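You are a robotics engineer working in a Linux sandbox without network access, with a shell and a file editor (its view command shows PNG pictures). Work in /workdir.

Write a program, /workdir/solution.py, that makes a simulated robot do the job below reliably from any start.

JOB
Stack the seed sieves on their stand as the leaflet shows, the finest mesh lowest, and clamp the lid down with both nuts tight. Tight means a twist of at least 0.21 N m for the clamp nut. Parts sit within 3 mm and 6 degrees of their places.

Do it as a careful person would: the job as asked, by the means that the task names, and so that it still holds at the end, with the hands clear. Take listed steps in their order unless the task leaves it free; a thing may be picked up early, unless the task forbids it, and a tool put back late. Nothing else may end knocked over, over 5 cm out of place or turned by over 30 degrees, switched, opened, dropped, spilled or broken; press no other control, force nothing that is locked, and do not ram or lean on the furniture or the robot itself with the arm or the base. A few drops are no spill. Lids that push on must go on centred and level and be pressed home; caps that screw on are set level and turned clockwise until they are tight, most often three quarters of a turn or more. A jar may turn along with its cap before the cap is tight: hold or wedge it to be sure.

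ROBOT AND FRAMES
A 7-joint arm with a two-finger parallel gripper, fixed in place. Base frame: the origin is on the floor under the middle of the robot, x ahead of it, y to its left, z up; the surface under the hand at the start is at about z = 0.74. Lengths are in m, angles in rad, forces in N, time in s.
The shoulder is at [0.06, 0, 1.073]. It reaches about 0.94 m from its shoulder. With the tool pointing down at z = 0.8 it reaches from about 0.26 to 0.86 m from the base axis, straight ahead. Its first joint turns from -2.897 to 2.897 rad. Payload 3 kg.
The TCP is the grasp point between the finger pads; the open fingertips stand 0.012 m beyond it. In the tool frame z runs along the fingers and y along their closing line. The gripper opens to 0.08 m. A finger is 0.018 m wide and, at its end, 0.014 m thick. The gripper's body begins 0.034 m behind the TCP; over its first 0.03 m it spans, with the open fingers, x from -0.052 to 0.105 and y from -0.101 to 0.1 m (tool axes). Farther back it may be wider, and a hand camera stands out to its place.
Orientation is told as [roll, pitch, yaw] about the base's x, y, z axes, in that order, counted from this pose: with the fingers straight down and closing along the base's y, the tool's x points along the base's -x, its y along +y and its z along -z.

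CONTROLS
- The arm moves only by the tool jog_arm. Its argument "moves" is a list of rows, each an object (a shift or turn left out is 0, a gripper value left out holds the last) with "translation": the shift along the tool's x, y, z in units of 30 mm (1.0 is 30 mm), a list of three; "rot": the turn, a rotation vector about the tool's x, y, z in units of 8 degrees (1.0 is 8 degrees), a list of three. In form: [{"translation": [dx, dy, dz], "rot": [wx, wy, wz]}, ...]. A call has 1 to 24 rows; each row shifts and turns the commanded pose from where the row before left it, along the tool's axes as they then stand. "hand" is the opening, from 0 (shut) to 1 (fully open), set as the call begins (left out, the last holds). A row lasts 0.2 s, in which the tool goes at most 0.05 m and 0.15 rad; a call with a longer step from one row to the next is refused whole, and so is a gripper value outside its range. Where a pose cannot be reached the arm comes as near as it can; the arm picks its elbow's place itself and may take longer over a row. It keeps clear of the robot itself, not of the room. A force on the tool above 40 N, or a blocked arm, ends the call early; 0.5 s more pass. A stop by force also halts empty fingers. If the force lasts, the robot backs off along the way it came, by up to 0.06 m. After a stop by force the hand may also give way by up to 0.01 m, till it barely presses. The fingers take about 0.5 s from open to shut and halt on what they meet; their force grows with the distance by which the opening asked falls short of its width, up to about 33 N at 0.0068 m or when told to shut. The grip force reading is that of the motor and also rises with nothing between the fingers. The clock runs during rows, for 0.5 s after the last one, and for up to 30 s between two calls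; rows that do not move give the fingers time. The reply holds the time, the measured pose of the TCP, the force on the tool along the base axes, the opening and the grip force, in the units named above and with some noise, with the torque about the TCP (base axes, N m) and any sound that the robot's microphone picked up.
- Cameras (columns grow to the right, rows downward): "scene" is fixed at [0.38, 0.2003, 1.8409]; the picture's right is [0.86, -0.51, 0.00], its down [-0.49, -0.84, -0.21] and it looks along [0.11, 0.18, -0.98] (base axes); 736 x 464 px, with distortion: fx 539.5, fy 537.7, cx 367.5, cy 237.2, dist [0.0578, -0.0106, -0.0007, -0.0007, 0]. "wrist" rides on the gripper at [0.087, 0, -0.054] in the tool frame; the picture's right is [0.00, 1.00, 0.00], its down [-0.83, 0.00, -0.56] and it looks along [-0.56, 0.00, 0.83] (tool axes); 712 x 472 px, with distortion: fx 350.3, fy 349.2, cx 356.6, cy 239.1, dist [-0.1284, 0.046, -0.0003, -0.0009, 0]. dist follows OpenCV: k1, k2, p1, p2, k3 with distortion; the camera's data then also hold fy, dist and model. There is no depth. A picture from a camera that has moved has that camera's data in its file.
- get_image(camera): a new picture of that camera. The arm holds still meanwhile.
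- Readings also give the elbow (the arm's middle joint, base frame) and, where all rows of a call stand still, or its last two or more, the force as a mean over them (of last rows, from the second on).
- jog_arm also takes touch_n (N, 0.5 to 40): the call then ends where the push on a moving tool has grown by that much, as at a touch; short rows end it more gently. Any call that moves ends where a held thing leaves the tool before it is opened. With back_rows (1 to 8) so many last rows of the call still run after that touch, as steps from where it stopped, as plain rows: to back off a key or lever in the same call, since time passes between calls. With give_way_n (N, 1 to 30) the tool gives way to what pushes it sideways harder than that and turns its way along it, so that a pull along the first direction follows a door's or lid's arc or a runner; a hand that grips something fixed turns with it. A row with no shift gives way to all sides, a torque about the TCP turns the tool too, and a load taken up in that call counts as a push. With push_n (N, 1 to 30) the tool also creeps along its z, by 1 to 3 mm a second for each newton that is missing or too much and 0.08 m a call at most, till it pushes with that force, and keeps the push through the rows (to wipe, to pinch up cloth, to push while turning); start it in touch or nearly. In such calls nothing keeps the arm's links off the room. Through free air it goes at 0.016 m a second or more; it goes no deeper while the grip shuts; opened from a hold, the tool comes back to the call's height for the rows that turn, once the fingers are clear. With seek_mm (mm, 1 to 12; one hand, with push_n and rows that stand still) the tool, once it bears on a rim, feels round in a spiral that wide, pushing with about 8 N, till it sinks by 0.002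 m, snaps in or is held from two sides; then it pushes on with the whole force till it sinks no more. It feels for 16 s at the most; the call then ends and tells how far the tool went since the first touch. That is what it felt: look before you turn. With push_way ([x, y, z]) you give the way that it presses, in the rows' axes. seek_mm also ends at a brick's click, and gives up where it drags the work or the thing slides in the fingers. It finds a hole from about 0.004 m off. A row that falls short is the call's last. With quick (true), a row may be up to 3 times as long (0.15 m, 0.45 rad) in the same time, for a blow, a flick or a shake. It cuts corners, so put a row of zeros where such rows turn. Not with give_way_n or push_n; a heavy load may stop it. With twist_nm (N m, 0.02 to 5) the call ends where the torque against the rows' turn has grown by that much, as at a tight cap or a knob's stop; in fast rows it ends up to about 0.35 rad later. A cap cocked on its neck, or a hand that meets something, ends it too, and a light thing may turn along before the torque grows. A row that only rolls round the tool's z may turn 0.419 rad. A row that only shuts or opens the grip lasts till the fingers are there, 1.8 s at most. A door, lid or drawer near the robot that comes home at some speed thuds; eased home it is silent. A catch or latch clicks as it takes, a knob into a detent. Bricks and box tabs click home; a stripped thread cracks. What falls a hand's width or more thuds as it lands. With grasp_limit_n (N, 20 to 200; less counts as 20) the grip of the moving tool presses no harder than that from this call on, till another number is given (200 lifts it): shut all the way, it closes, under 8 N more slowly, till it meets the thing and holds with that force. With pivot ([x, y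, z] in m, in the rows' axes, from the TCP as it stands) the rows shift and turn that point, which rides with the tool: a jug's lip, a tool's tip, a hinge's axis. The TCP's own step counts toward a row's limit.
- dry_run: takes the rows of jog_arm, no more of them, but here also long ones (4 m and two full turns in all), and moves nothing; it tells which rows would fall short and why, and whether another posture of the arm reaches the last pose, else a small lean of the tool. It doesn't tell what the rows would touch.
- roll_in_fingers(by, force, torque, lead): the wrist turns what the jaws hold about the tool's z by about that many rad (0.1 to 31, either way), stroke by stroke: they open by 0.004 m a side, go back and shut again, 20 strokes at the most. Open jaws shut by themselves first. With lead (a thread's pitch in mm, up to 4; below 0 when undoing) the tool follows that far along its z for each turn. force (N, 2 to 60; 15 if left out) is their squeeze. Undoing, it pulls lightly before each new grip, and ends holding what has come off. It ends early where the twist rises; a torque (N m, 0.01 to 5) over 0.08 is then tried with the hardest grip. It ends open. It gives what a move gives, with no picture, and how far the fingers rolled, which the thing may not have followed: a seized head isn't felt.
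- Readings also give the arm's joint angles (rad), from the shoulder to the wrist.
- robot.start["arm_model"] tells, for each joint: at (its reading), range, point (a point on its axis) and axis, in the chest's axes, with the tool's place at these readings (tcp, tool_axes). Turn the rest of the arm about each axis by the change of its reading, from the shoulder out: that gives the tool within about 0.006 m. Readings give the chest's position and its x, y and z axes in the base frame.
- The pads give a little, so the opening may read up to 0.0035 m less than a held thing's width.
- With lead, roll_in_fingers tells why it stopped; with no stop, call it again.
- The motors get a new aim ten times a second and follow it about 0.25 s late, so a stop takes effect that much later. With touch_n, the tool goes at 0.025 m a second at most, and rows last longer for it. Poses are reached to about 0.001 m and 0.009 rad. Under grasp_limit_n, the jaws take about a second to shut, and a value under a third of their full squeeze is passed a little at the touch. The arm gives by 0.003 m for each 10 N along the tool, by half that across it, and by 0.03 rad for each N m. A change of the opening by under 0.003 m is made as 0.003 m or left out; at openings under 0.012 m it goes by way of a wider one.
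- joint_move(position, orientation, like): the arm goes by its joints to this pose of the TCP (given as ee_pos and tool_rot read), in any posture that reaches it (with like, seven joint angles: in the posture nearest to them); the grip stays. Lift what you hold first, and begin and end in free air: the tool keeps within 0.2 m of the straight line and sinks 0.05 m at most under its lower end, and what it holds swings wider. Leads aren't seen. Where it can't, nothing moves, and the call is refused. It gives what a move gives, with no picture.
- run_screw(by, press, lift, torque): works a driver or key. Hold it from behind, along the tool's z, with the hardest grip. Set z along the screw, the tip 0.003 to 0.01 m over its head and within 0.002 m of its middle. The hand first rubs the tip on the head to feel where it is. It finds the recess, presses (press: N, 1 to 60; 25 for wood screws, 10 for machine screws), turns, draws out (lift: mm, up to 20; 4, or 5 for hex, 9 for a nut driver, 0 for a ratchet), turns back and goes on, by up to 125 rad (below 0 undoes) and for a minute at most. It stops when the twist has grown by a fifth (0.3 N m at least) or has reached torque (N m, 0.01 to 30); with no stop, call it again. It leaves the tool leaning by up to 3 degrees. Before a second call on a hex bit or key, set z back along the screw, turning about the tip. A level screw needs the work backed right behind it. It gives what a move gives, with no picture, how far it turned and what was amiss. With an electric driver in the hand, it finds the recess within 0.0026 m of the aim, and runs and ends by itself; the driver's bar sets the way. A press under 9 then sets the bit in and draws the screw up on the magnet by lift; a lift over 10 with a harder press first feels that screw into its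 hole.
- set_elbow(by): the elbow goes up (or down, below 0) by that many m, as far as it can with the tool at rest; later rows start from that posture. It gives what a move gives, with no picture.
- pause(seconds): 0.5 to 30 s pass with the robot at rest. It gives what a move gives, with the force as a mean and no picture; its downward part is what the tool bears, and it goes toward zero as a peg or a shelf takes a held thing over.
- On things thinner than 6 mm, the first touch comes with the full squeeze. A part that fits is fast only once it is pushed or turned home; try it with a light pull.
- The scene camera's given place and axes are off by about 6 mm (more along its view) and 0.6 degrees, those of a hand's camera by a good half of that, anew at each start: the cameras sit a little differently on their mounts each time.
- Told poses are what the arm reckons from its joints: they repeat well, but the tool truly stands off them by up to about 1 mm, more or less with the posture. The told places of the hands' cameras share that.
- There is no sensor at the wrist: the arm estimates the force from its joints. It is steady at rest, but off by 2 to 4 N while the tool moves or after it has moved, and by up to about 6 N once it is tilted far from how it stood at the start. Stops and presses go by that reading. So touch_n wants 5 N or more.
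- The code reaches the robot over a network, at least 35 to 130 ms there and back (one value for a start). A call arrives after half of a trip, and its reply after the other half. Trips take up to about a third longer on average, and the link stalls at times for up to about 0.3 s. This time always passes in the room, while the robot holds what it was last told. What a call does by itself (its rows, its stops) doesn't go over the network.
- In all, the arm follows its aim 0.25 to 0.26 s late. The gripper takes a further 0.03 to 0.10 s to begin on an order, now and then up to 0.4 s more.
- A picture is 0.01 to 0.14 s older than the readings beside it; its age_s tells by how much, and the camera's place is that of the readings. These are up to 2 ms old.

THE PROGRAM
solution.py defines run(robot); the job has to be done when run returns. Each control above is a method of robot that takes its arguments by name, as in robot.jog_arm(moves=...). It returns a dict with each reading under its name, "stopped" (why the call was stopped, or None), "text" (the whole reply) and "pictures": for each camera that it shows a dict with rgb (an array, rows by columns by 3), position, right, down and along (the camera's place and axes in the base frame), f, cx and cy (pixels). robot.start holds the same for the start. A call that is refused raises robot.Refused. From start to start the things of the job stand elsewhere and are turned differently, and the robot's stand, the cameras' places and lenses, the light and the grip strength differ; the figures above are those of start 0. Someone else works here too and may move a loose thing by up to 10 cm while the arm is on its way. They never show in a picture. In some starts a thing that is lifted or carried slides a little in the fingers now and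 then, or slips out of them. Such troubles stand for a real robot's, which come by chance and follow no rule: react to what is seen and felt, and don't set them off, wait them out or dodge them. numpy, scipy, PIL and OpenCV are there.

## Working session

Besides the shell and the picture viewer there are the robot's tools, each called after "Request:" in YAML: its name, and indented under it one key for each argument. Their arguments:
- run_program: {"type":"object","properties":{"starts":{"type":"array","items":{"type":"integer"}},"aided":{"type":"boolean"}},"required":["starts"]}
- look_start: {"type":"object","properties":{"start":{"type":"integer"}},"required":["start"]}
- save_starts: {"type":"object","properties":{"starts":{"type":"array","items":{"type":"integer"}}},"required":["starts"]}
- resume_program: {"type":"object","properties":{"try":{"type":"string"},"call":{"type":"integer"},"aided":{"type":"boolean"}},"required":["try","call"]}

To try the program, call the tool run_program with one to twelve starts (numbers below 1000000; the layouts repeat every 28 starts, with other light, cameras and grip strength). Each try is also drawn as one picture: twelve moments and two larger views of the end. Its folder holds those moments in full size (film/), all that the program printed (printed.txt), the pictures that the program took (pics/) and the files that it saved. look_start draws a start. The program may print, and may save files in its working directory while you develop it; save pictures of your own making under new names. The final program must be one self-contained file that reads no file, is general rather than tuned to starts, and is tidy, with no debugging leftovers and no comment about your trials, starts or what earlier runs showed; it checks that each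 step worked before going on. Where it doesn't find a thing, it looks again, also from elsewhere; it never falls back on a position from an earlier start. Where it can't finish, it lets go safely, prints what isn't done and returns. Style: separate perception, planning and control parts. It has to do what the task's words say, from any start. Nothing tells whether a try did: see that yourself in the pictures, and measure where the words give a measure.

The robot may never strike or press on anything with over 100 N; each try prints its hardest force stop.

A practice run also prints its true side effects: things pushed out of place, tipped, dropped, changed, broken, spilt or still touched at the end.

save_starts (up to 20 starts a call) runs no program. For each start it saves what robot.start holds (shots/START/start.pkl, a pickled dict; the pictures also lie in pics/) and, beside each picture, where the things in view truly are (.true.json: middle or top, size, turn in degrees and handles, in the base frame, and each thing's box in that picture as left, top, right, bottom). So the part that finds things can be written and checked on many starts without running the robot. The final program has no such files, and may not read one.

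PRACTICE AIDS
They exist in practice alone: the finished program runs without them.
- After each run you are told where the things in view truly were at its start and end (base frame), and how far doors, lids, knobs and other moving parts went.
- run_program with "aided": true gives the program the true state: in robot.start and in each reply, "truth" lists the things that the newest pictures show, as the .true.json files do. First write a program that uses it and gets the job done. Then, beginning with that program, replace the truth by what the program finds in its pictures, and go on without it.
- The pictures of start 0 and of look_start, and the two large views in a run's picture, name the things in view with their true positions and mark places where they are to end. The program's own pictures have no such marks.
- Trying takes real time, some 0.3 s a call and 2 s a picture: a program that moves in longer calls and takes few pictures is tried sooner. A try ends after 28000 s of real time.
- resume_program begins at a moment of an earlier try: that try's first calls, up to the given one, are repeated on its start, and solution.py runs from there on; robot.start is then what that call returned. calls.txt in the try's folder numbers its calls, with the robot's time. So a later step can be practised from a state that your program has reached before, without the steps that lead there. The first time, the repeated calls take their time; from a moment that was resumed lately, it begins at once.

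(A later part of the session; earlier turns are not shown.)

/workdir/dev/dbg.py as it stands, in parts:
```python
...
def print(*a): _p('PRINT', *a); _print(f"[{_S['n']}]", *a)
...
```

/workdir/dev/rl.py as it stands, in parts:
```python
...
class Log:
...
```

Request:
run_program:
  starts: [56,59,61,62,64,65,66,67,69,71,73,74]
  aided: true

```text
start 56: the program ran to its end; ended at 996 s after 458 calls; force stops 0; side effects: none; picture: runs/028_start56/film.png
truly, at the start (base frame, m): sieve stand middle [0.522, 0.402, 0.846], turned -62.0 degrees; catch pan middle [0.503, 0.591, 0.76], turned -59.0 degrees; blue sieve middle [0.3, 0.713, 0.76], turned -59.0 degrees; green sieve middle [0.448, 0.68, 0.76], turned -59.0 degrees; yellow sieve middle [0.409, 0.533, 0.76], turned -59.0 degrees; orange sieve middle [0.394, 0.77, 0.76], turned -59.0 degrees; red sieve middle [0.332, 0.612, 0.76], turned -80.0 degrees; sieve lid middle [0.617, 0.257, 0.758], turned 130.0 degrees; clamp bar middle [0.659, 0.109, 0.758], turned -58.0 degrees; steel washer middle [0.732, 0.144, 0.754], turned -58.0 degrees; steel washer middle [0.764, 0.093, 0.754], turned -58.0 degrees; clamp nut middle [0.858, 0.135, 0.752], turned -131.0 degrees; clamp nut middle [0.741, 0.266, 0.752], turned -6.0 degrees
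truly, at the end (base frame, m): sieve stand middle [0.522, 0.402, 0.846], turned -62.0 degrees; catch pan middle [0.523, 0.403, 0.771], turned -15.0 degrees; blue sieve middle [0.523, 0.403, 0.795], turned -104.0 degrees; green sieve middle [0.523, 0.403, 0.819], turned -104.0 degrees; yellow sieve middle [0.523, 0.403, 0.843], turned -68.0 degrees; orange sieve middle [0.522, 0.403, 0.867], turned -109.0 degrees; red sieve middle [0.522, 0.403, 0.891], turned -129.0 degrees; sieve lid middle [0.522, 0.404, 0.913], turned 95.0 degrees; clamp bar middle [0.522, 0.403, 0.932], turned -62.0 degrees; steel washer middle [0.553, 0.345, 0.938], turned -52.0 degrees; steel washer middle [0.491, 0.461, 0.938], turned -39.0 degrees; clamp nut middle [0.553, 0.344, 0.947], turned -134.0 degrees; clamp nut middle [0.491, 0.461, 0.947], turned -16.0 degrees
[361] The left nut bears a twist of more than 0.27 N m.
[438] The right nut bears a twist of more than 0.27 N m.
[457] The left nut bears a twist of more than 0.27 N m.
[457] The sieves are stacked and the lid is clamped down with both nuts tight.

start 59: the program ran to its end; ended at 979 s after 451 calls; force stops 0; side effects: none; picture: runs/028_start59/film.png
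truly, at the start (base frame, m): sieve stand middle [0.562, 0.38, 0.846], turned -63.0 degrees; catch pan middle [0.557, 0.569, 0.76], turned -58.0 degrees; blue sieve middle [0.334, 0.7, 0.76], turned -12.0 degrees; green sieve middle [0.502, 0.658, 0.76], turned -58.0 degrees; yellow sieve middle [0.472, 0.496, 0.76], turned 109.0 degrees; orange sieve middle [0.447, 0.748, 0.76], turned -58.0 degrees; red sieve middle [0.409, 0.601, 0.76], turned -58.0 degrees; sieve lid middle [0.685, 0.247, 0.758], turned 69.0 degrees; clamp bar middle [0.707, 0.079, 0.758], turned -58.0 degrees; steel washer middle [0.78, 0.113, 0.754], turned -58.0 degrees; steel washer middle [0.811, 0.062, 0.754], turned -58.0 degrees; clamp nut middle [0.787, 0.204, 0.752], turned -132.0 degrees; clamp nut middle [0.835, 0.176, 0.752], turned 108.0 degrees; clamp parts tray middle [0.744, 0.161, 0.746], turned -58.0 degrees
truly, at the end (base frame, m): sieve stand middle [0.562, 0.38, 0.846], turned -63.0 degrees; catch pan middle [0.562, 0.38, 0.771], turned -12.0 degrees; blue sieve middle [0.562, 0.38, 0.795], turned -63.0 degrees; green sieve middle [0.562, 0.38, 0.819], turned -101.0 degrees; yellow sieve middle [0.562, 0.38, 0.843], turned 115.0 degrees; orange sieve middle [0.562, 0.38, 0.867], turned -106.0 degrees; red sieve middle [0.562, 0.38, 0.891], turned -103.0 degrees; sieve lid middle [0.562, 0.381, 0.913], turned 84.0 degrees; clamp bar middle [0.562, 0.38, 0.932], turned -63.0 degrees; steel washer middle [0.532, 0.439, 0.938], turned -56.0 degrees; clamp nut middle [0.531, 0.439, 0.947], turned -141.0 degrees; clamp nut middle [0.592, 0.322, 0.947], turned 65.0 degrees
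[363] The left nut bears a twist of more than 0.27 N m.
[433] The right nut bears a twist of more than 0.23 N m.
[450] The left nut bears a twist of more than 0.24 N m.
[450] The sieves are stacked and the lid is clamped down with both nuts tight.

start 61: the program ran to its end; ended at 1136 s after 518 calls; force stops 0; side effects: none; picture: runs/028_start61/film.png
truly, at the start (base frame, m): sieve stand middle [0.492, 0.411, 0.846], turned -55.0 degrees; catch pan middle [0.433, 0.597, 0.76], turned -58.0 degrees; blue sieve middle [0.227, 0.716, 0.76], turned -58.0 degrees; green sieve middle [0.377, 0.686, 0.76], turned -58.0 degrees; yellow sieve middle [0.34, 0.539, 0.76], turned -58.0 degrees; orange sieve middle [0.32, 0.775, 0.76], turned -58.0 degrees; red sieve middle [0.283, 0.627, 0.76], turned -58.0 degrees; sieve lid middle [0.55, 0.244, 0.758], turned 16.0 degrees; clamp bar middle [0.611, 0.113, 0.758], turned -57.0 degrees; steel washer middle [0.683, 0.148, 0.754], turned -57.0 degrees; steel washer middle [0.716, 0.098, 0.754], turned -57.0 degrees; clamp nut middle [0.837, 0.143, 0.749], turned -33.0 degrees; clamp nut middle [0.78, 0.237, 0.747], turned -82.0 degrees; clamp parts tray middle [0.646, 0.196, 0.746], turned -57.0 degrees
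truly, at the end (base frame, m): sieve stand middle [0.492, 0.411, 0.846], turned -55.0 degrees; catch pan middle [0.493, 0.41, 0.771], turned -83.0 degrees; blue sieve middle [0.493, 0.411, 0.795], turned -87.0 degrees; green sieve middle [0.493, 0.411, 0.819], turned -99.0 degrees; yellow sieve middle [0.493, 0.412, 0.843], turned -78.0 degrees; orange sieve middle [0.493, 0.412, 0.867], turned -112.0 degrees; red sieve middle [0.493, 0.412, 0.891], turned -108.0 degrees; sieve lid middle [0.493, 0.413, 0.913], turned 29.0 degrees; clamp bar middle [0.492, 0.412, 0.932], turned -55.0 degrees; steel washer middle [0.53, 0.357, 0.938], turned -45.0 degrees; steel washer middle [0.455, 0.466, 0.938], turned -33.0 degrees; clamp nut middle [0.53, 0.357, 0.947], turned 132.0 degrees; clamp nut middle [0.454, 0.465, 0.947], turned -110.0 degrees
[26] Attempt 1 to place the catch pan: the arm was stopped on its way (stopped in row 7: the held thing left the tool; the commanded pose is now the measured one).
[74] Attempt 1 to place the blue sieve: the blue sieve does not lie where it was seen.
[420] The left nut bears a twist of more than 0.29 N m.
[497] The right nut bears a twist of more than 0.29 N m.
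[516] The left nut bears a twist of more than 0.29 N m.
[516] The sieves are stacked and the lid is clamped down with both nuts tight.

start 62: the program ran to its end; ended at 973 s after 454 calls; force stops 0; side effects: none; picture: runs/028_start62/film.png
truly, at the start (base frame, m): sieve stand middle [0.533, -0.032, 0.846], turned -92.0 degrees; catch pan middle [0.671, 0.146, 0.76], turned -93.0 degrees; blue sieve middle [0.573, 0.362, 0.76], turned -93.0 degrees; green sieve middle [0.677, 0.251, 0.76], turned -93.0 degrees; yellow sieve middle [0.552, 0.192, 0.76], turned 53.0 degrees; orange sieve middle [0.683, 0.356, 0.76], turned -93.0 degrees; red sieve middle [0.46, 0.311, 0.755], turned -98.0 degrees; sieve lid middle [0.615, -0.217, 0.758], turned -106.0 degrees; clamp bar middle [0.537, -0.344, 0.758], turned -92.0 degrees; steel washer middle [0.616, -0.356, 0.754], turned -92.0 degrees; steel washer middle [0.615, -0.416, 0.754], turned -92.0 degrees; clamp nut middle [0.714, -0.366, 0.752], turned -106.0 degrees; clamp nut middle [0.743, -0.477, 0.747], turned -109.0 degrees; sieve tray middle [0.622, 0.254, 0.744], turned -93.0 degrees
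truly, at the end (base frame, m): sieve stand middle [0.533, -0.032, 0.846], turned -92.0 degrees; catch pan middle [0.533, -0.032, 0.771], turned -79.0 degrees; blue sieve middle [0.533, -0.032, 0.795], turned -142.0 degrees; green sieve middle [0.533, -0.032, 0.819], turned -127.0 degrees; yellow sieve middle [0.533, -0.033, 0.843], turned 19.0 degrees; orange sieve middle [0.533, -0.032, 0.867], turned -137.0 degrees; red sieve middle [0.534, -0.032, 0.891], turned -148.0 degrees; sieve lid middle [0.533, -0.032, 0.913], turned -5.0 degrees; clamp bar middle [0.533, -0.032, 0.932], turned -92.0 degrees; steel washer middle [0.531, -0.098, 0.938], turned -73.0 degrees; clamp nut middle [0.535, 0.034, 0.947], turned -109.0 degrees; clamp nut middle [0.531, -0.098, 0.947], turned -101.0 degrees
[367] The left nut bears a twist of more than 0.34 N m.
[440] The right nut bears a twist of more than 0.35 N m.
[453] The left nut bears a twist of more than 0.33 N m.
[453] The sieves are stacked and the lid is clamped down with both nuts tight.

start 64: the program ran to its end; ended at 1052 s after 488 calls; force stops 0; side effects: none; picture: runs/028_start64/film.png
truly, at the start (base frame, m): sieve stand middle [0.598, 0.207, 0.846], turned -70.0 degrees; catch pan middle [0.694, 0.409, 0.76], turned -78.0 degrees; blue sieve middle [0.543, 0.592, 0.76], turned -78.0 degrees; green sieve middle [0.672, 0.512, 0.76], turned -78.0 degrees; yellow sieve middle [0.565, 0.375, 0.76], turned 41.0 degrees; orange sieve middle [0.65, 0.614, 0.76], turned -78.0 degrees; red sieve middle [0.564, 0.489, 0.76], turned -78.0 degrees; sieve lid middle [0.722, -0.035, 0.758], turned -7.0 degrees; clamp bar middle [0.654, -0.116, 0.758], turned -80.0 degrees; steel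 washer middle [0.734, -0.112, 0.754], turned -80.0 degrees; steel washer middle [0.745, -0.171, 0.754], turned -80.0 degrees; clamp nut middle [0.859, -0.076, 0.747], turned -71.0 degrees; clamp nut middle [0.763, 0.095, 0.752], turned -157.0 degrees; sieve tray middle [0.618, 0.5, 0.744], turned -78.0 degrees
truly, at the end (base frame, m): sieve stand middle [0.597, 0.207, 0.846], turned -69.0 degrees; catch pan middle [0.597, 0.207, 0.771], turned -11.0 degrees; blue sieve middle [0.598, 0.207, 0.795], turned -119.0 degrees; green sieve middle [0.598, 0.207, 0.819], turned -110.0 degrees; yellow sieve middle [0.598, 0.207, 0.843], turned 75.0 degrees; orange sieve middle [0.598, 0.207, 0.867], turned -82.0 degrees; red sieve middle [0.598, 0.207, 0.891], turned -112.0 degrees; sieve lid middle [0.598, 0.206, 0.913], turned 18.0 degrees; clamp bar middle [0.598, 0.207, 0.932], turned -69.0 degrees; steel washer middle [0.621, 0.145, 0.938], turned -60.0 degrees; steel washer middle [0.574, 0.268, 0.938], turned -48.0 degrees; clamp nut middle [0.621, 0.145, 0.947], turned -81.0 degrees; clamp nut middle [0.574, 0.268, 0.947], turned -91.0 degrees
[140] Attempt 1 to place the orange sieve: the fingers did not shut on the orange sieve.
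[401] The left nut bears a twist of more than 0.21 N m.
[472] The right nut bears a twist of more than 0.22 N m.
[487] The left nut bears a twist of more than 0.22 N m.
[487] The sieves are stacked and the lid is clamped down with both nuts tight.

start 65: the program ran to its end; ended at 1014 s after 483 calls; force stops 0; side effects: none; picture: runs/028_start65/film.png
truly, at the start (base frame, m): sieve stand middle [0.409, 0.386, 0.846], turned -40.0 degrees; catch pan middle [0.398, 0.6, 0.76], turned -50.0 degrees; blue sieve middle [0.179, 0.69, 0.76], turned -50.0 degrees; green sieve middle [0.331, 0.68, 0.76], turned -50.0 degrees; yellow sieve middle [0.314, 0.529, 0.76], turned -50.0 degrees; orange sieve middle [0.263, 0.761, 0.76], turned -50.0 degrees; red sieve middle [0.226, 0.595, 0.76], turned 119.0 degrees; sieve lid middle [0.645, 0.308, 0.758], turned -45.0 degrees; clamp bar middle [0.662, 0.128, 0.758], turned -45.0 degrees; steel washer middle [0.726, 0.177, 0.754], turned -45.0 degrees; steel washer middle [0.768, 0.134, 0.754], turned -45.0 degrees; clamp nut middle [0.85, 0.197, 0.752], turned -95.0 degrees; clamp nut middle [0.717, 0.276, 0.752], turned 92.0 degrees; sieve tray middle [0.289, 0.645, 0.744], turned -50.0 degrees
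truly, at the end (base frame, m): sieve stand middle [0.409, 0.386, 0.846], turned -40.0 degrees; catch pan middle [0.409, 0.386, 0.771], turned 20.0 degrees; blue sieve middle [0.409, 0.386, 0.795], turned -91.0 degrees; green sieve middle [0.409, 0.386, 0.819], turned -82.0 degrees; yellow sieve middle [0.41, 0.386, 0.843], turned -6.0 degrees; orange sieve middle [0.41, 0.386, 0.867], turned -86.0 degrees; red sieve middle [0.409, 0.386, 0.891], turned 83.0 degrees; sieve lid middle [0.409, 0.387, 0.913], turned 16.0 degrees; clamp bar middle [0.41, 0.386, 0.932], turned -40.0 degrees; steel washer middle [0.459, 0.343, 0.938], turned -30.0 degrees; steel washer middle [0.359, 0.428, 0.938], turned -17.0 degrees; clamp nut middle [0.46, 0.343, 0.947], turned -61.0 degrees; clamp nut middle [0.359, 0.428, 0.947], turned 91.0 degrees
[379] The left nut bears a twist of more than 0.29 N m.
[462] The right nut bears a twist of more than 0.25 N m.
[482] The left nut bears a twist of more than 0.24 N m.
[482] The sieves are stacked and the lid is clamped down with both nuts tight.

start 66: the program ran to its end; ended at 1082 s after 486 calls; force stops 0; side effects: none; picture: runs/028_start66/film.png
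truly, at the start (base frame, m): sieve stand middle [0.551, 0.389, 0.846], turned -62.0 degrees; catch pan middle [0.513, 0.57, 0.76], turned -57.0 degrees; blue sieve middle [0.211, 0.524, 0.755], turned -175.0 degrees; green sieve middle [0.455, 0.658, 0.76], turned -57.0 degrees; yellow sieve middle [0.421, 0.51, 0.76], turned -57.0 degrees; orange sieve middle [0.397, 0.746, 0.76], turned -57.0 degrees; red sieve middle [0.363, 0.597, 0.76], turned -57.0 degrees; sieve lid middle [0.719, 0.216, 0.758], turned 46.0 degrees; clamp bar middle [0.685, 0.078, 0.758], turned -52.0 degrees; steel washer middle [0.754, 0.12, 0.754], turned -52.0 degrees; steel washer middle [0.791, 0.073, 0.754], turned -52.0 degrees; clamp nut middle [0.855, 0.193, 0.75], turned 116.0 degrees; clamp nut middle [0.846, 0.116, 0.752], turned 38.0 degrees; sieve tray middle [0.409, 0.628, 0.744], turned -57.0 degrees
truly, at the end (base frame, m): sieve stand middle [0.551, 0.389, 0.846], turned -63.0 degrees; catch pan middle [0.551, 0.39, 0.771], turned -23.0 degrees; blue sieve middle [0.552, 0.389, 0.795], turned 125.0 degrees; green sieve middle [0.551, 0.389, 0.819], turned -102.0 degrees; yellow sieve middle [0.551, 0.388, 0.843], turned -76.0 degrees; orange sieve middle [0.551, 0.387, 0.867], turned -96.0 degrees; red sieve middle [0.551, 0.387, 0.891], turned -106.0 degrees; sieve lid middle [0.551, 0.386, 0.913], turned 12.0 degrees; clamp bar middle [0.55, 0.39, 0.932], turned -63.0 degrees; steel washer middle [0.581, 0.33, 0.938], turned -54.0 degrees; steel washer middle [0.52, 0.448, 0.938], turned -51.0 degrees; clamp nut middle [0.581, 0.33, 0.947], turned -80.0 degrees; clamp nut middle [0.521, 0.448, 0.947], turned 28.0 degrees
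[209] Attempt 1 to place the lid: the lid does not sit in its place.
[388] The left nut bears a twist of more than 0.29 N m.
[466] The right nut bears a twist of more than 0.28 N m.
[485] The left nut bears a twist of more than 0.29 N m.
[485] The sieves are stacked and the lid is clamped down with both nuts tight.

start 67: the program ran to its end; ended at 1054 s after 469 calls; force stops 0; side effects: none; picture: runs/028_start67/film.png
truly, at the start (base frame, m): sieve stand middle [0.568, 0.161, 0.846], turned -84.0 degrees; catch pan middle [0.661, 0.343, 0.76], turned -90.0 degrees; blue sieve middle [0.355, 0.469, 0.755], turned 59.0 degrees; green sieve middle [0.662, 0.448, 0.76], turned -90.0 degrees; yellow sieve middle [0.526, 0.352, 0.76], turned 178.0 degrees; orange sieve middle [0.663, 0.553, 0.76], turned -90.0 degrees; red sieve middle [0.552, 0.449, 0.76], turned -90.0 degrees; sieve lid middle [0.663, -0.032, 0.758], turned 135.0 degrees; clamp bar middle [0.529, -0.158, 0.758], turned -91.0 degrees; steel washer middle [0.609, -0.169, 0.754], turned -91.0 degrees; steel washer middle [0.609, -0.229, 0.754], turned -91.0 degrees; clamp nut middle [0.739, -0.169, 0.747], turned -79.0 degrees; clamp nut middle [0.713, -0.289, 0.747], turned 10.0 degrees; clamp parts tray middle [0.605, -0.109, 0.746], turned -91.0 degrees
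truly, at the end (base frame, m): sieve stand middle [0.567, 0.161, 0.846], turned -84.0 degrees; catch pan middle [0.568, 0.161, 0.771], turned 34.0 degrees; blue sieve middle [0.567, 0.161, 0.795], turned -4.0 degrees; green sieve middle [0.568, 0.161, 0.819], turned -133.0 degrees; yellow sieve middle [0.568, 0.16, 0.843], turned 116.0 degrees; orange sieve middle [0.568, 0.161, 0.867], turned -128.0 degrees; red sieve middle [0.568, 0.161, 0.891], turned -137.0 degrees; sieve lid middle [0.568, 0.162, 0.913], turned -147.0 degrees; clamp bar middle [0.568, 0.161, 0.932], turned -84.0 degrees; steel washer middle [0.574, 0.095, 0.938], turned -61.0 degrees; steel washer middle [0.56, 0.226, 0.938], turned -62.0 degrees; clamp nut middle [0.56, 0.226, 0.947], turned -87.0 degrees; clamp nut middle [0.574, 0.095, 0.947], turned 81.0 degrees
[365] The left nut bears a twist of more than 0.23 N m.
[446] The right nut bears a twist of more than 0.23 N m.
[467] The left nut bears a twist of more than 0.24 N m.
[467] The sieves are stacked and the lid is clamped down with both nuts tight.

start 69: the program ran to its end; ended at 25 s after 14 calls; force stops 0; side effects: none; picture: runs/028_start69/film.png
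truly, at the start (base frame, m): sieve stand middle [0.471, 0.335, 0.846], turned -54.0 degrees; catch pan middle [0.481, 0.548, 0.76], turned -56.0 degrees; blue sieve middle [0.269, 0.652, 0.76], turned 78.0 degrees; green sieve middle [0.423, 0.636, 0.76], turned -56.0 degrees; yellow sieve middle [0.389, 0.487, 0.76], turned -56.0 degrees; orange sieve middle [0.365, 0.723, 0.76], turned -56.0 degrees; red sieve middle [0.173, 0.482, 0.755], turned 59.0 degrees; sieve lid middle [0.631, 0.236, 0.758], turned 31.0 degrees; clamp bar middle [0.646, 0.064, 0.758], turned -56.0 degrees; steel washer middle [0.718, 0.1, 0.754], turned -56.0 degrees; steel washer middle [0.751, 0.05, 0.754], turned -56.0 degrees; clamp nut middle [0.779, 0.193, 0.752], turned 60.0 degrees; clamp nut middle [0.882, 0.072, 0.749], turned -7.0 degrees
truly, at the end (base frame, m): sieve stand middle [0.471, 0.335, 0.846], turned -54.0 degrees; catch pan middle [0.481, 0.548, 0.76], turned -56.0 degrees; blue sieve middle [0.269, 0.652, 0.76], turned 78.0 degrees; green sieve middle [0.423, 0.636, 0.76], turned -56.0 degrees; yellow sieve middle [0.389, 0.487, 0.76], turned -56.0 degrees; orange sieve middle [0.365, 0.723, 0.76], turned -56.0 degrees; red sieve middle [0.173, 0.482, 0.755], turned 59.0 degrees; sieve lid middle [0.631, 0.236, 0.758], turned 31.0 degrees; clamp bar middle [0.646, 0.064, 0.758], turned -56.0 degrees; steel washer middle [0.718, 0.1, 0.754], turned -56.0 degrees; steel washer middle [0.751, 0.05, 0.754], turned -56.0 degrees; clamp nut middle [0.779, 0.193, 0.752], turned 60.0 degrees; clamp nut middle [0.882, 0.072, 0.749], turned -7.0 degrees
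[10] Stopping, as the arm was stopped on its way (the pose is out of reach).  Not done: place the catch pan, place the blue sieve, place the green sieve, place the yellow sieve, place the orange sieve, place the red sieve, place the lid, place the clamp bar, place the left washer, place the right washer, place the left nut, tighten the left nut, place the right nut, tighten the right nut, tighten the left nut.

start 71: the program ran to its end; ended at 956 s after 460 calls; force stops 0; side effects: none; picture: runs/028_start71/film.png
truly, at the start (base frame, m): sieve stand middle [0.614, -0.015, 0.846], turned -102.0 degrees; catch pan middle [0.712, 0.167, 0.76], turned -92.0 degrees; blue sieve middle [0.61, 0.381, 0.76], turned -92.0 degrees; green sieve middle [0.638, 0.275, 0.76], turned -102.0 degrees; yellow sieve middle [0.602, 0.172, 0.76], turned -92.0 degrees; orange sieve middle [0.72, 0.377, 0.76], turned -92.0 degrees; red sieve middle [0.505, 0.267, 0.756], turned -157.0 degrees; sieve lid middle [0.648, -0.261, 0.758], turned 11.0 degrees; clamp bar middle [0.533, -0.338, 0.758], turned -95.0 degrees; steel washer middle [0.612, -0.355, 0.754], turned -95.0 degrees; steel washer middle [0.606, -0.415, 0.754], turned -95.0 degrees; clamp nut middle [0.74, -0.332, 0.749], turned 142.0 degrees; clamp nut middle [0.664, -0.452, 0.752], turned -69.0 degrees; clamp parts tray middle [0.612, -0.295, 0.746], turned -95.0 degrees
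truly, at the end (base frame, m): sieve stand middle [0.614, -0.015, 0.846], turned -102.0 degrees; catch pan middle [0.614, -0.015, 0.771], turned -71.0 degrees; blue sieve middle [0.614, -0.015, 0.795], turned -149.0 degrees; green sieve middle [0.614, -0.015, 0.819], turned -151.0 degrees; yellow sieve middle [0.614, -0.015, 0.843], turned -103.0 degrees; orange sieve middle [0.614, -0.015, 0.867], turned -145.0 degrees; red sieve middle [0.614, -0.015, 0.891], turned 148.0 degrees; sieve lid middle [0.615, -0.014, 0.913], turned -8.0 degrees; clamp bar middle [0.614, -0.014, 0.932], turned -103.0 degrees; steel washer middle [0.628, 0.05, 0.938], turned -95.0 degrees; steel washer middle [0.601, -0.079, 0.938], turned -81.0 degrees; clamp nut middle [0.6, -0.079, 0.947], turned 114.0 degrees; clamp nut middle [0.628, 0.05, 0.947], turned -61.0 degrees
[369] The left nut bears a twist of more than 0.33 N m.
[441] The right nut bears a twist of more than 0.32 N m.
[459] The left nut bears a twist of more than 0.32 N m.
[459] The sieves are stacked and the lid is clamped down with both nuts tight.

start 73: the program ran to its end; ended at 1071 s after 490 calls; force stops 0; side effects: none; picture: runs/028_start73/film.png
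truly, at the start (base frame, m): sieve stand middle [0.364, 0.545, 0.846], turned -39.0 degrees; catch pan middle [0.25, 0.706, 0.76], turned -39.0 degrees; blue sieve middle [0.028, 0.614, 0.756], turned -122.0 degrees; green sieve middle [0.168, 0.772, 0.76], turned -39.0 degrees; yellow sieve middle [0.181, 0.621, 0.76], turned -39.0 degrees; orange sieve middle [0.086, 0.838, 0.76], turned -39.0 degrees; red sieve middle [0.099, 0.686, 0.76], turned -39.0 degrees; sieve lid middle [0.56, 0.434, 0.758], turned -169.0 degrees; clamp bar middle [0.578, 0.305, 0.758], turned -38.0 degrees; steel washer middle [0.636, 0.362, 0.754], turned -38.0 degrees; steel washer middle [0.683, 0.324, 0.754], turned -38.0 degrees; clamp nut middle [0.788, 0.369, 0.75], turned -79.0 degrees; clamp nut middle [0.726, 0.379, 0.752], turned 52.0 degrees; clamp parts tray middle [0.586, 0.395, 0.746], turned -38.0 degrees
truly, at the end (base frame, m): sieve stand middle [0.363, 0.545, 0.846], turned -39.0 degrees; catch pan middle [0.364, 0.545, 0.771], turned -60.0 degrees; blue sieve middle [0.364, 0.545, 0.795], turned -174.0 degrees; green sieve middle [0.364, 0.545, 0.819], turned -78.0 degrees; yellow sieve middle [0.364, 0.545, 0.843], turned -58.0 degrees; orange sieve middle [0.364, 0.545, 0.867], turned -77.0 degrees; red sieve middle [0.364, 0.545, 0.891], turned -85.0 degrees; sieve lid middle [0.363, 0.546, 0.913], turned 159.0 degrees; clamp bar middle [0.364, 0.545, 0.932], turned -39.0 degrees; steel washer middle [0.414, 0.504, 0.938], turned -30.0 degrees; steel washer middle [0.312, 0.586, 0.938], turned -13.0 degrees; clamp nut middle [0.414, 0.503, 0.947], turned 146.0 degrees; clamp nut middle [0.312, 0.587, 0.947], turned 55.0 degrees
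[90] Attempt 1 to place the green sieve: the arm was stopped on its way (stopped in row 9: the held thing left the tool; the commanded pose is now the measured one).
[398] The left nut bears a twist of more than 0.24 N m.
[473] The right nut bears a twist of more than 0.24 N m.
[489] The left nut bears a twist of more than 0.23 N m.
[489] The sieves are stacked and the lid is clamped down with both nuts tight.

start 74: the program ran to its end; ended at 1060 s after 471 calls; force stops 0; side effects: none; picture: runs/028_start74/film.png
truly, at the start (base frame, m): sieve stand middle [0.561, 0.178, 0.846], turned -83.0 degrees; catch pan middle [0.668, 0.369, 0.76], turned -84.0 degrees; blue sieve middle [0.375, 0.447, 0.755], turned 152.0 degrees; green sieve middle [0.657, 0.473, 0.76], turned -84.0 degrees; yellow sieve middle [0.558, 0.358, 0.76], turned -84.0 degrees; orange sieve middle [0.61, 0.591, 0.76], turned 78.0 degrees; red sieve middle [0.548, 0.462, 0.76], turned -84.0 degrees; sieve lid middle [0.672, -0.041, 0.758], turned -117.0 degrees; clamp bar middle [0.587, -0.137, 0.758], turned -84.0 degrees; steel washer middle [0.668, -0.139, 0.754], turned -84.0 degrees; steel washer middle [0.674, -0.198, 0.754], turned -84.0 degrees; clamp nut middle [0.713, 0.067, 0.752], turned -144.0 degrees; clamp nut middle [0.746, -0.218, 0.752], turned -99.0 degrees; sieve tray middle [0.603, 0.468, 0.744], turned -84.0 degrees
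truly, at the end (base frame, m): sieve stand middle [0.561, 0.178, 0.846], turned -83.0 degrees; catch pan middle [0.561, 0.178, 0.771], turned 40.0 degrees; blue sieve middle [0.562, 0.178, 0.795], turned 70.0 degrees; green sieve middle [0.562, 0.178, 0.819], turned -128.0 degrees; yellow sieve middle [0.562, 0.178, 0.843], turned -62.0 degrees; orange sieve middle [0.562, 0.179, 0.867], turned 26.0 degrees; red sieve middle [0.561, 0.179, 0.891], turned -132.0 degrees; sieve lid middle [0.561, 0.179, 0.913], turned -148.0 degrees; clamp bar middle [0.561, 0.179, 0.932], turned -83.0 degrees; steel washer middle [0.569, 0.113, 0.938], turned -75.0 degrees; steel washer middle [0.553, 0.244, 0.938], turned -69.0 degrees; clamp nut middle [0.553, 0.244, 0.947], turned -151.0 degrees; clamp nut middle [0.569, 0.113, 0.947], turned -83.0 degrees
[46] Attempt 1 to place the blue sieve: the blue sieve does not lie where it was seen.
[383] The left nut bears a twist of more than 0.30 N m.
[454] The right nut bears a twist of more than 0.30 N m.
[470] The left nut bears a twist of more than 0.30 N m.
[470] The sieves are stacked and the lid is clamped down with both nuts tight.
```

```bash
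cd /workdir/dev; grep -h "held thing left" ../runs/028_*/log.txt | grep jog_arm | cut -c1-70; python3 - <<'E'
from rl import *
L=Log('028_69')
for c in L.calls[:12]:
    if c[1]!='get_image': print(c[0],c[1],c[2].get('moves'),c[3]['ee_pos'],c[3]['tool_rot'],c[3]['joint angles'],c[3]['stopped'])
print(L.calls[9][3]['text'][-420:])
L=Log('028_64')
print([(c[3]['width'],c[3]['grasp_force'],c[3]['torque'][2]) for c in L.calls[384:400] if c[3].get('width',1)<.03])
print([c[3]['grasp_force'] for c in L.calls if c[2].get('hand')==0])
E
grep "refit_stand\|shows_in_place\|INSTALL" ../runs/028_start66/log.txt | head -42 | grep -v "True" | cut -c1-120
```

```text
[26 68s] jog_arm [396.8 599.2 946.7] w 0.0 F [-0.7, -0.6, 1.1] heard: 
[90 176s] jog_arm [205.6 393.7 860.2] w 0.0 F [-1.2, 0.1, 0.9] heard: 
1 jog_arm 1 [0.5065, -0.0845, 1.1202] [0.0, 0.0, 0.0] [-0.157, -0.314, -0.028, 2.281, -0.009, 1.175, -0.178] None
2 jog_arm 12 [0.6534, 0.2386, 1.0605] [-0.002, -0.004, -0.815] [0.155, 0.295, 0.257, 1.716, -0.084, 1.143, 1.251] None
3 joint_move None [0.654, 0.2394, 1.0597] [-0.002, -0.004, -0.815] [0.38, 0.29, 0.005, 1.712, -0.005, 1.141, 1.203] None
5 jog_arm 12 [0.4268, 0.2417, 1.0598] [0.002, 0.0, 0.585] [0.48, -0.312, 0.098, 2.436, 0.037, 1.016, -0.03] None
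6 joint_move None [0.427, 0.2417, 1.0598] [0.002, 0.001, 0.583] [0.553, -0.311, 0.028, 2.436, 0.01, 1.018, -0.009] None
8 jog_arm 15 [0.5134, 0.4514, 1.06] [0.003, 0.0, 2.285] [0.714, 0.29, 0.077, 1.712, -0.024, 1.145, -1.485] None
10 jog_arm 6 [0.6985, 0.4493, 1.0596] [-0.002, -0.003, 2.115] [0.606, 1.075, 0.028, 0.407, -0.023, 1.658, -1.499] None
11 jog_arm 2 [0.6984, 0.4494, 1.0597] [0.0, -0.003, 2.117] [0.606, 1.075, 0.028, 0.408, -0.023, 1.658, -1.499] None
12 jog_arm 4 [0.6984, 0.4494, 1.0597] [0.0, -0.003, 2.117] [0.606, 1.075, 0.028, 0.408, -0.023, 1.658, -1.499] None
.06, -0.02, 0.08]
width: 0.08
grasp_force: 0.0
joint angles: [0.606, 1.075, 0.028, 0.407, -0.023, 1.658, -1.499]
elbow: [0.32, 0.182, 1.1511]
out of reach, approached as far as the arm can: row 6 (row 6: the arm is stretched; short by 0.037 m and 0.035 rad)
joints allow a turn about the tool's z of: [3.665, -2.094]
chest position: [-0.0, -0.0001, 1.0729]
chest axes: [[1.0, 0.0, 0.0], [0.0, 1.0, 0.0], [0.0, 0.0, 1.0]]
[(0.0271, 19.6, 0.04), (0.0274, 20.4, 0.26), (0.0274, 19.8, 0.24), (0.0274, 19.6, 0.06), (0.0271, 20.1, 0.14), (0.0261, 19.8, 0.2), (0.0257, 19.5, 0.48), (0.0257, 20.1, 0.47), (0.0257, 20.0, 0.53), (0.0264, 20.2, 0.45), (0.0271, 20.1, 0.28)]
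[19.7, 19.7, 19.8, 20.2, 16.2, 19.8, 20.3, 20.0, 20.1, 19.9, 19.9, 19.9, 19.6, 19.8, 20.0, 20.1]
[26 66s] INSTALL the catch pan
[30 77s]   f16 refit_stand stand m0.49 d[-0.6 -0.2  1. ] r[ 2. -1. -2.] ERR [-0.4 -0.6 -0. ] tilt 0|0
[32 83s]   f19 refit_stand stand m0.44 d[ 0.4  0.7 -0.4] r[ 2. -4.  2.] ERR [-0.3 -0.  -0.4] tilt 0|0
[37 90s]   f20 shows_in_place catch pan m0.58 d[ 0.5 -0.2 -0.2] r[-4. -1.  0.] ERR [ 0.6  0.  -0.7] tilt 0|0
[53 113s] INSTALL the blue sieve
[58 122s]   f27 refit_stand stand m0.47 d[-0.5 -0.5  1.3] r[ 4. -2. -3.] ERR [-0.7 -0.8  0.9] tilt 0|0
[62 131s]   f30 refit_stand stand m0.40 d[ 0.7  0.8 -1. ] r[ 0. -3.  6.] ERR [-0.1  0.2 -0.1] tilt 0|0
[67 138s]   f31 shows_in_place blue sieve m0.60 d[ 0.7  0.2 -0.5] r[-0.  4.  0.] ERR [-0.2  0.4 -0.6] tilt 0|0
[82 160s] INSTALL the green sieve
[87 171s]   f38 refit_stand stand m0.42 d[-0.1 -0.3  0.1] r[-0. -0.  0.] ERR [-0.1 -0.1  0.1] tilt 0|0
[91 178s]   f41 refit_stand stand m0.43 d[ 0.2  0.1 -0.2] r[-1. -2. -2.] ERR [-0.1  0.1 -0.2] tilt 0|0
[96 185s]   f42 shows_in_place green sieve m0.53 d[ 0.3  0.2 -0.5] r[ 0. -1. -0.] ERR [ 0.2  0.3 -0.7] tilt 0|0
[110 206s] INSTALL the yellow sieve
[114 212s]   f49 refit_stand stand m0.48 d[0.3 0.3 0.1] r[ 0. -2.  1.] ERR [ 0.1  0.3 -0.1] tilt 0|0
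[118 223s]   f52 refit_stand stand m0.47 d[ 0.2 -0.   0. ] r[ 1. -3. -1.] ERR [-0.   0.2 -0. ] tilt 0|0
[123 230s]   f53 shows_in_place yellow sieve m0.52 d[ 0.3 -0.1 -0.2] r[-15.  -0.  -0.] ERR [ 0.3 -0.7 -0.3] tilt 1|0
[140 254s] INSTALL the orange sieve
[145 264s]   f60 refit_stand stand m0.48 d[ 0.1 -0.3 -0.4] r[-1. -2.  0.] ERR [-0.1  0.  -0.5] tilt 0|0
[149 270s]   f63 refit_stand stand m0.49 d[0.4 0.  0.1] r[-0. -2.  1.] ERR [ 0.   0.1 -0.4] tilt 0|0
[154 278s]   f64 shows_in_place orange sieve m0.53 d[ 0.4  0.5 -0.3] r[-8. -6.  0.] ERR [ 0.3 -0.3 -0.7] tilt 1|0
[169 298s] INSTALL the red sieve
[175 307s]   f71 refit_stand stand m0.51 d[ 0.4  0.  -0.3] r[-1. -2.  0.] ERR [ 0.2  0.2 -0.7] tilt 0|0
[179 312s]   f74 refit_stand stand m0.50 d[ 0.3 -0.2  0.2] r[-0. -2. -0.] ERR [ 0.1  0.1 -0.5] tilt 0|0
[184 320s]   f75 shows_in_place red sieve m0.51 d[ 0.5 -0.2  0. ] r[-4.  2.  0.] ERR [ 0.6 -0.  -0.5] tilt 0|0
[198 338s] INSTALL the lid
[202 347s]   f82 refit_stand stand m0.43 d[ 0.4 -0.3  0.2] r[-1. -2.  0.] ERR [ 0.2 -0.1 -0.3] tilt 0|0
[204 349s]   f85 refit_stand stand m0.42 d[ 0.3  0.1 -0.2] r[-1. -2. -0.] ERR [ 0.1  0.  -0.5] tilt 0|0
[209 356s]   f86 shows_in_place lid m0.68 d[ 0.  -3.5  0.5] r[5. 0. 0.] ERR [ 0.1 -1.5  0.2] tilt 0|0
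[209 356s]   shows_in_place False
[229 418s]   f91 refit_stand stand m0.42 d[-0.  -0.4 -0. ] r[-2.  1.  4.] ERR [ 0.3 -0.3 -1.1] tilt 0|0
[229 418s]   f92 shows_in_place lid m0.61 d[ 0.  -2.7 -0.3] r[  9. -12.  -0.] ERR [ 0.2 -0.9 -1.2] tilt 1|0
[242 437s] INSTALL the clamp bar
[246 445s]   f99 refit_stand stand m0.55 d[ 0.2  0.1 -0.1] r[-1. -2.  2.] ERR [ 0.3  0.  -1.1] tilt 0|0
[262 470s]   f108 shows_in_place clamp bar m0.65 d[-0.5 -0.5  1.1] r[ 5.  2. -0.] ERR [-0.3 -0.4  0. ] tilt 0|0
```

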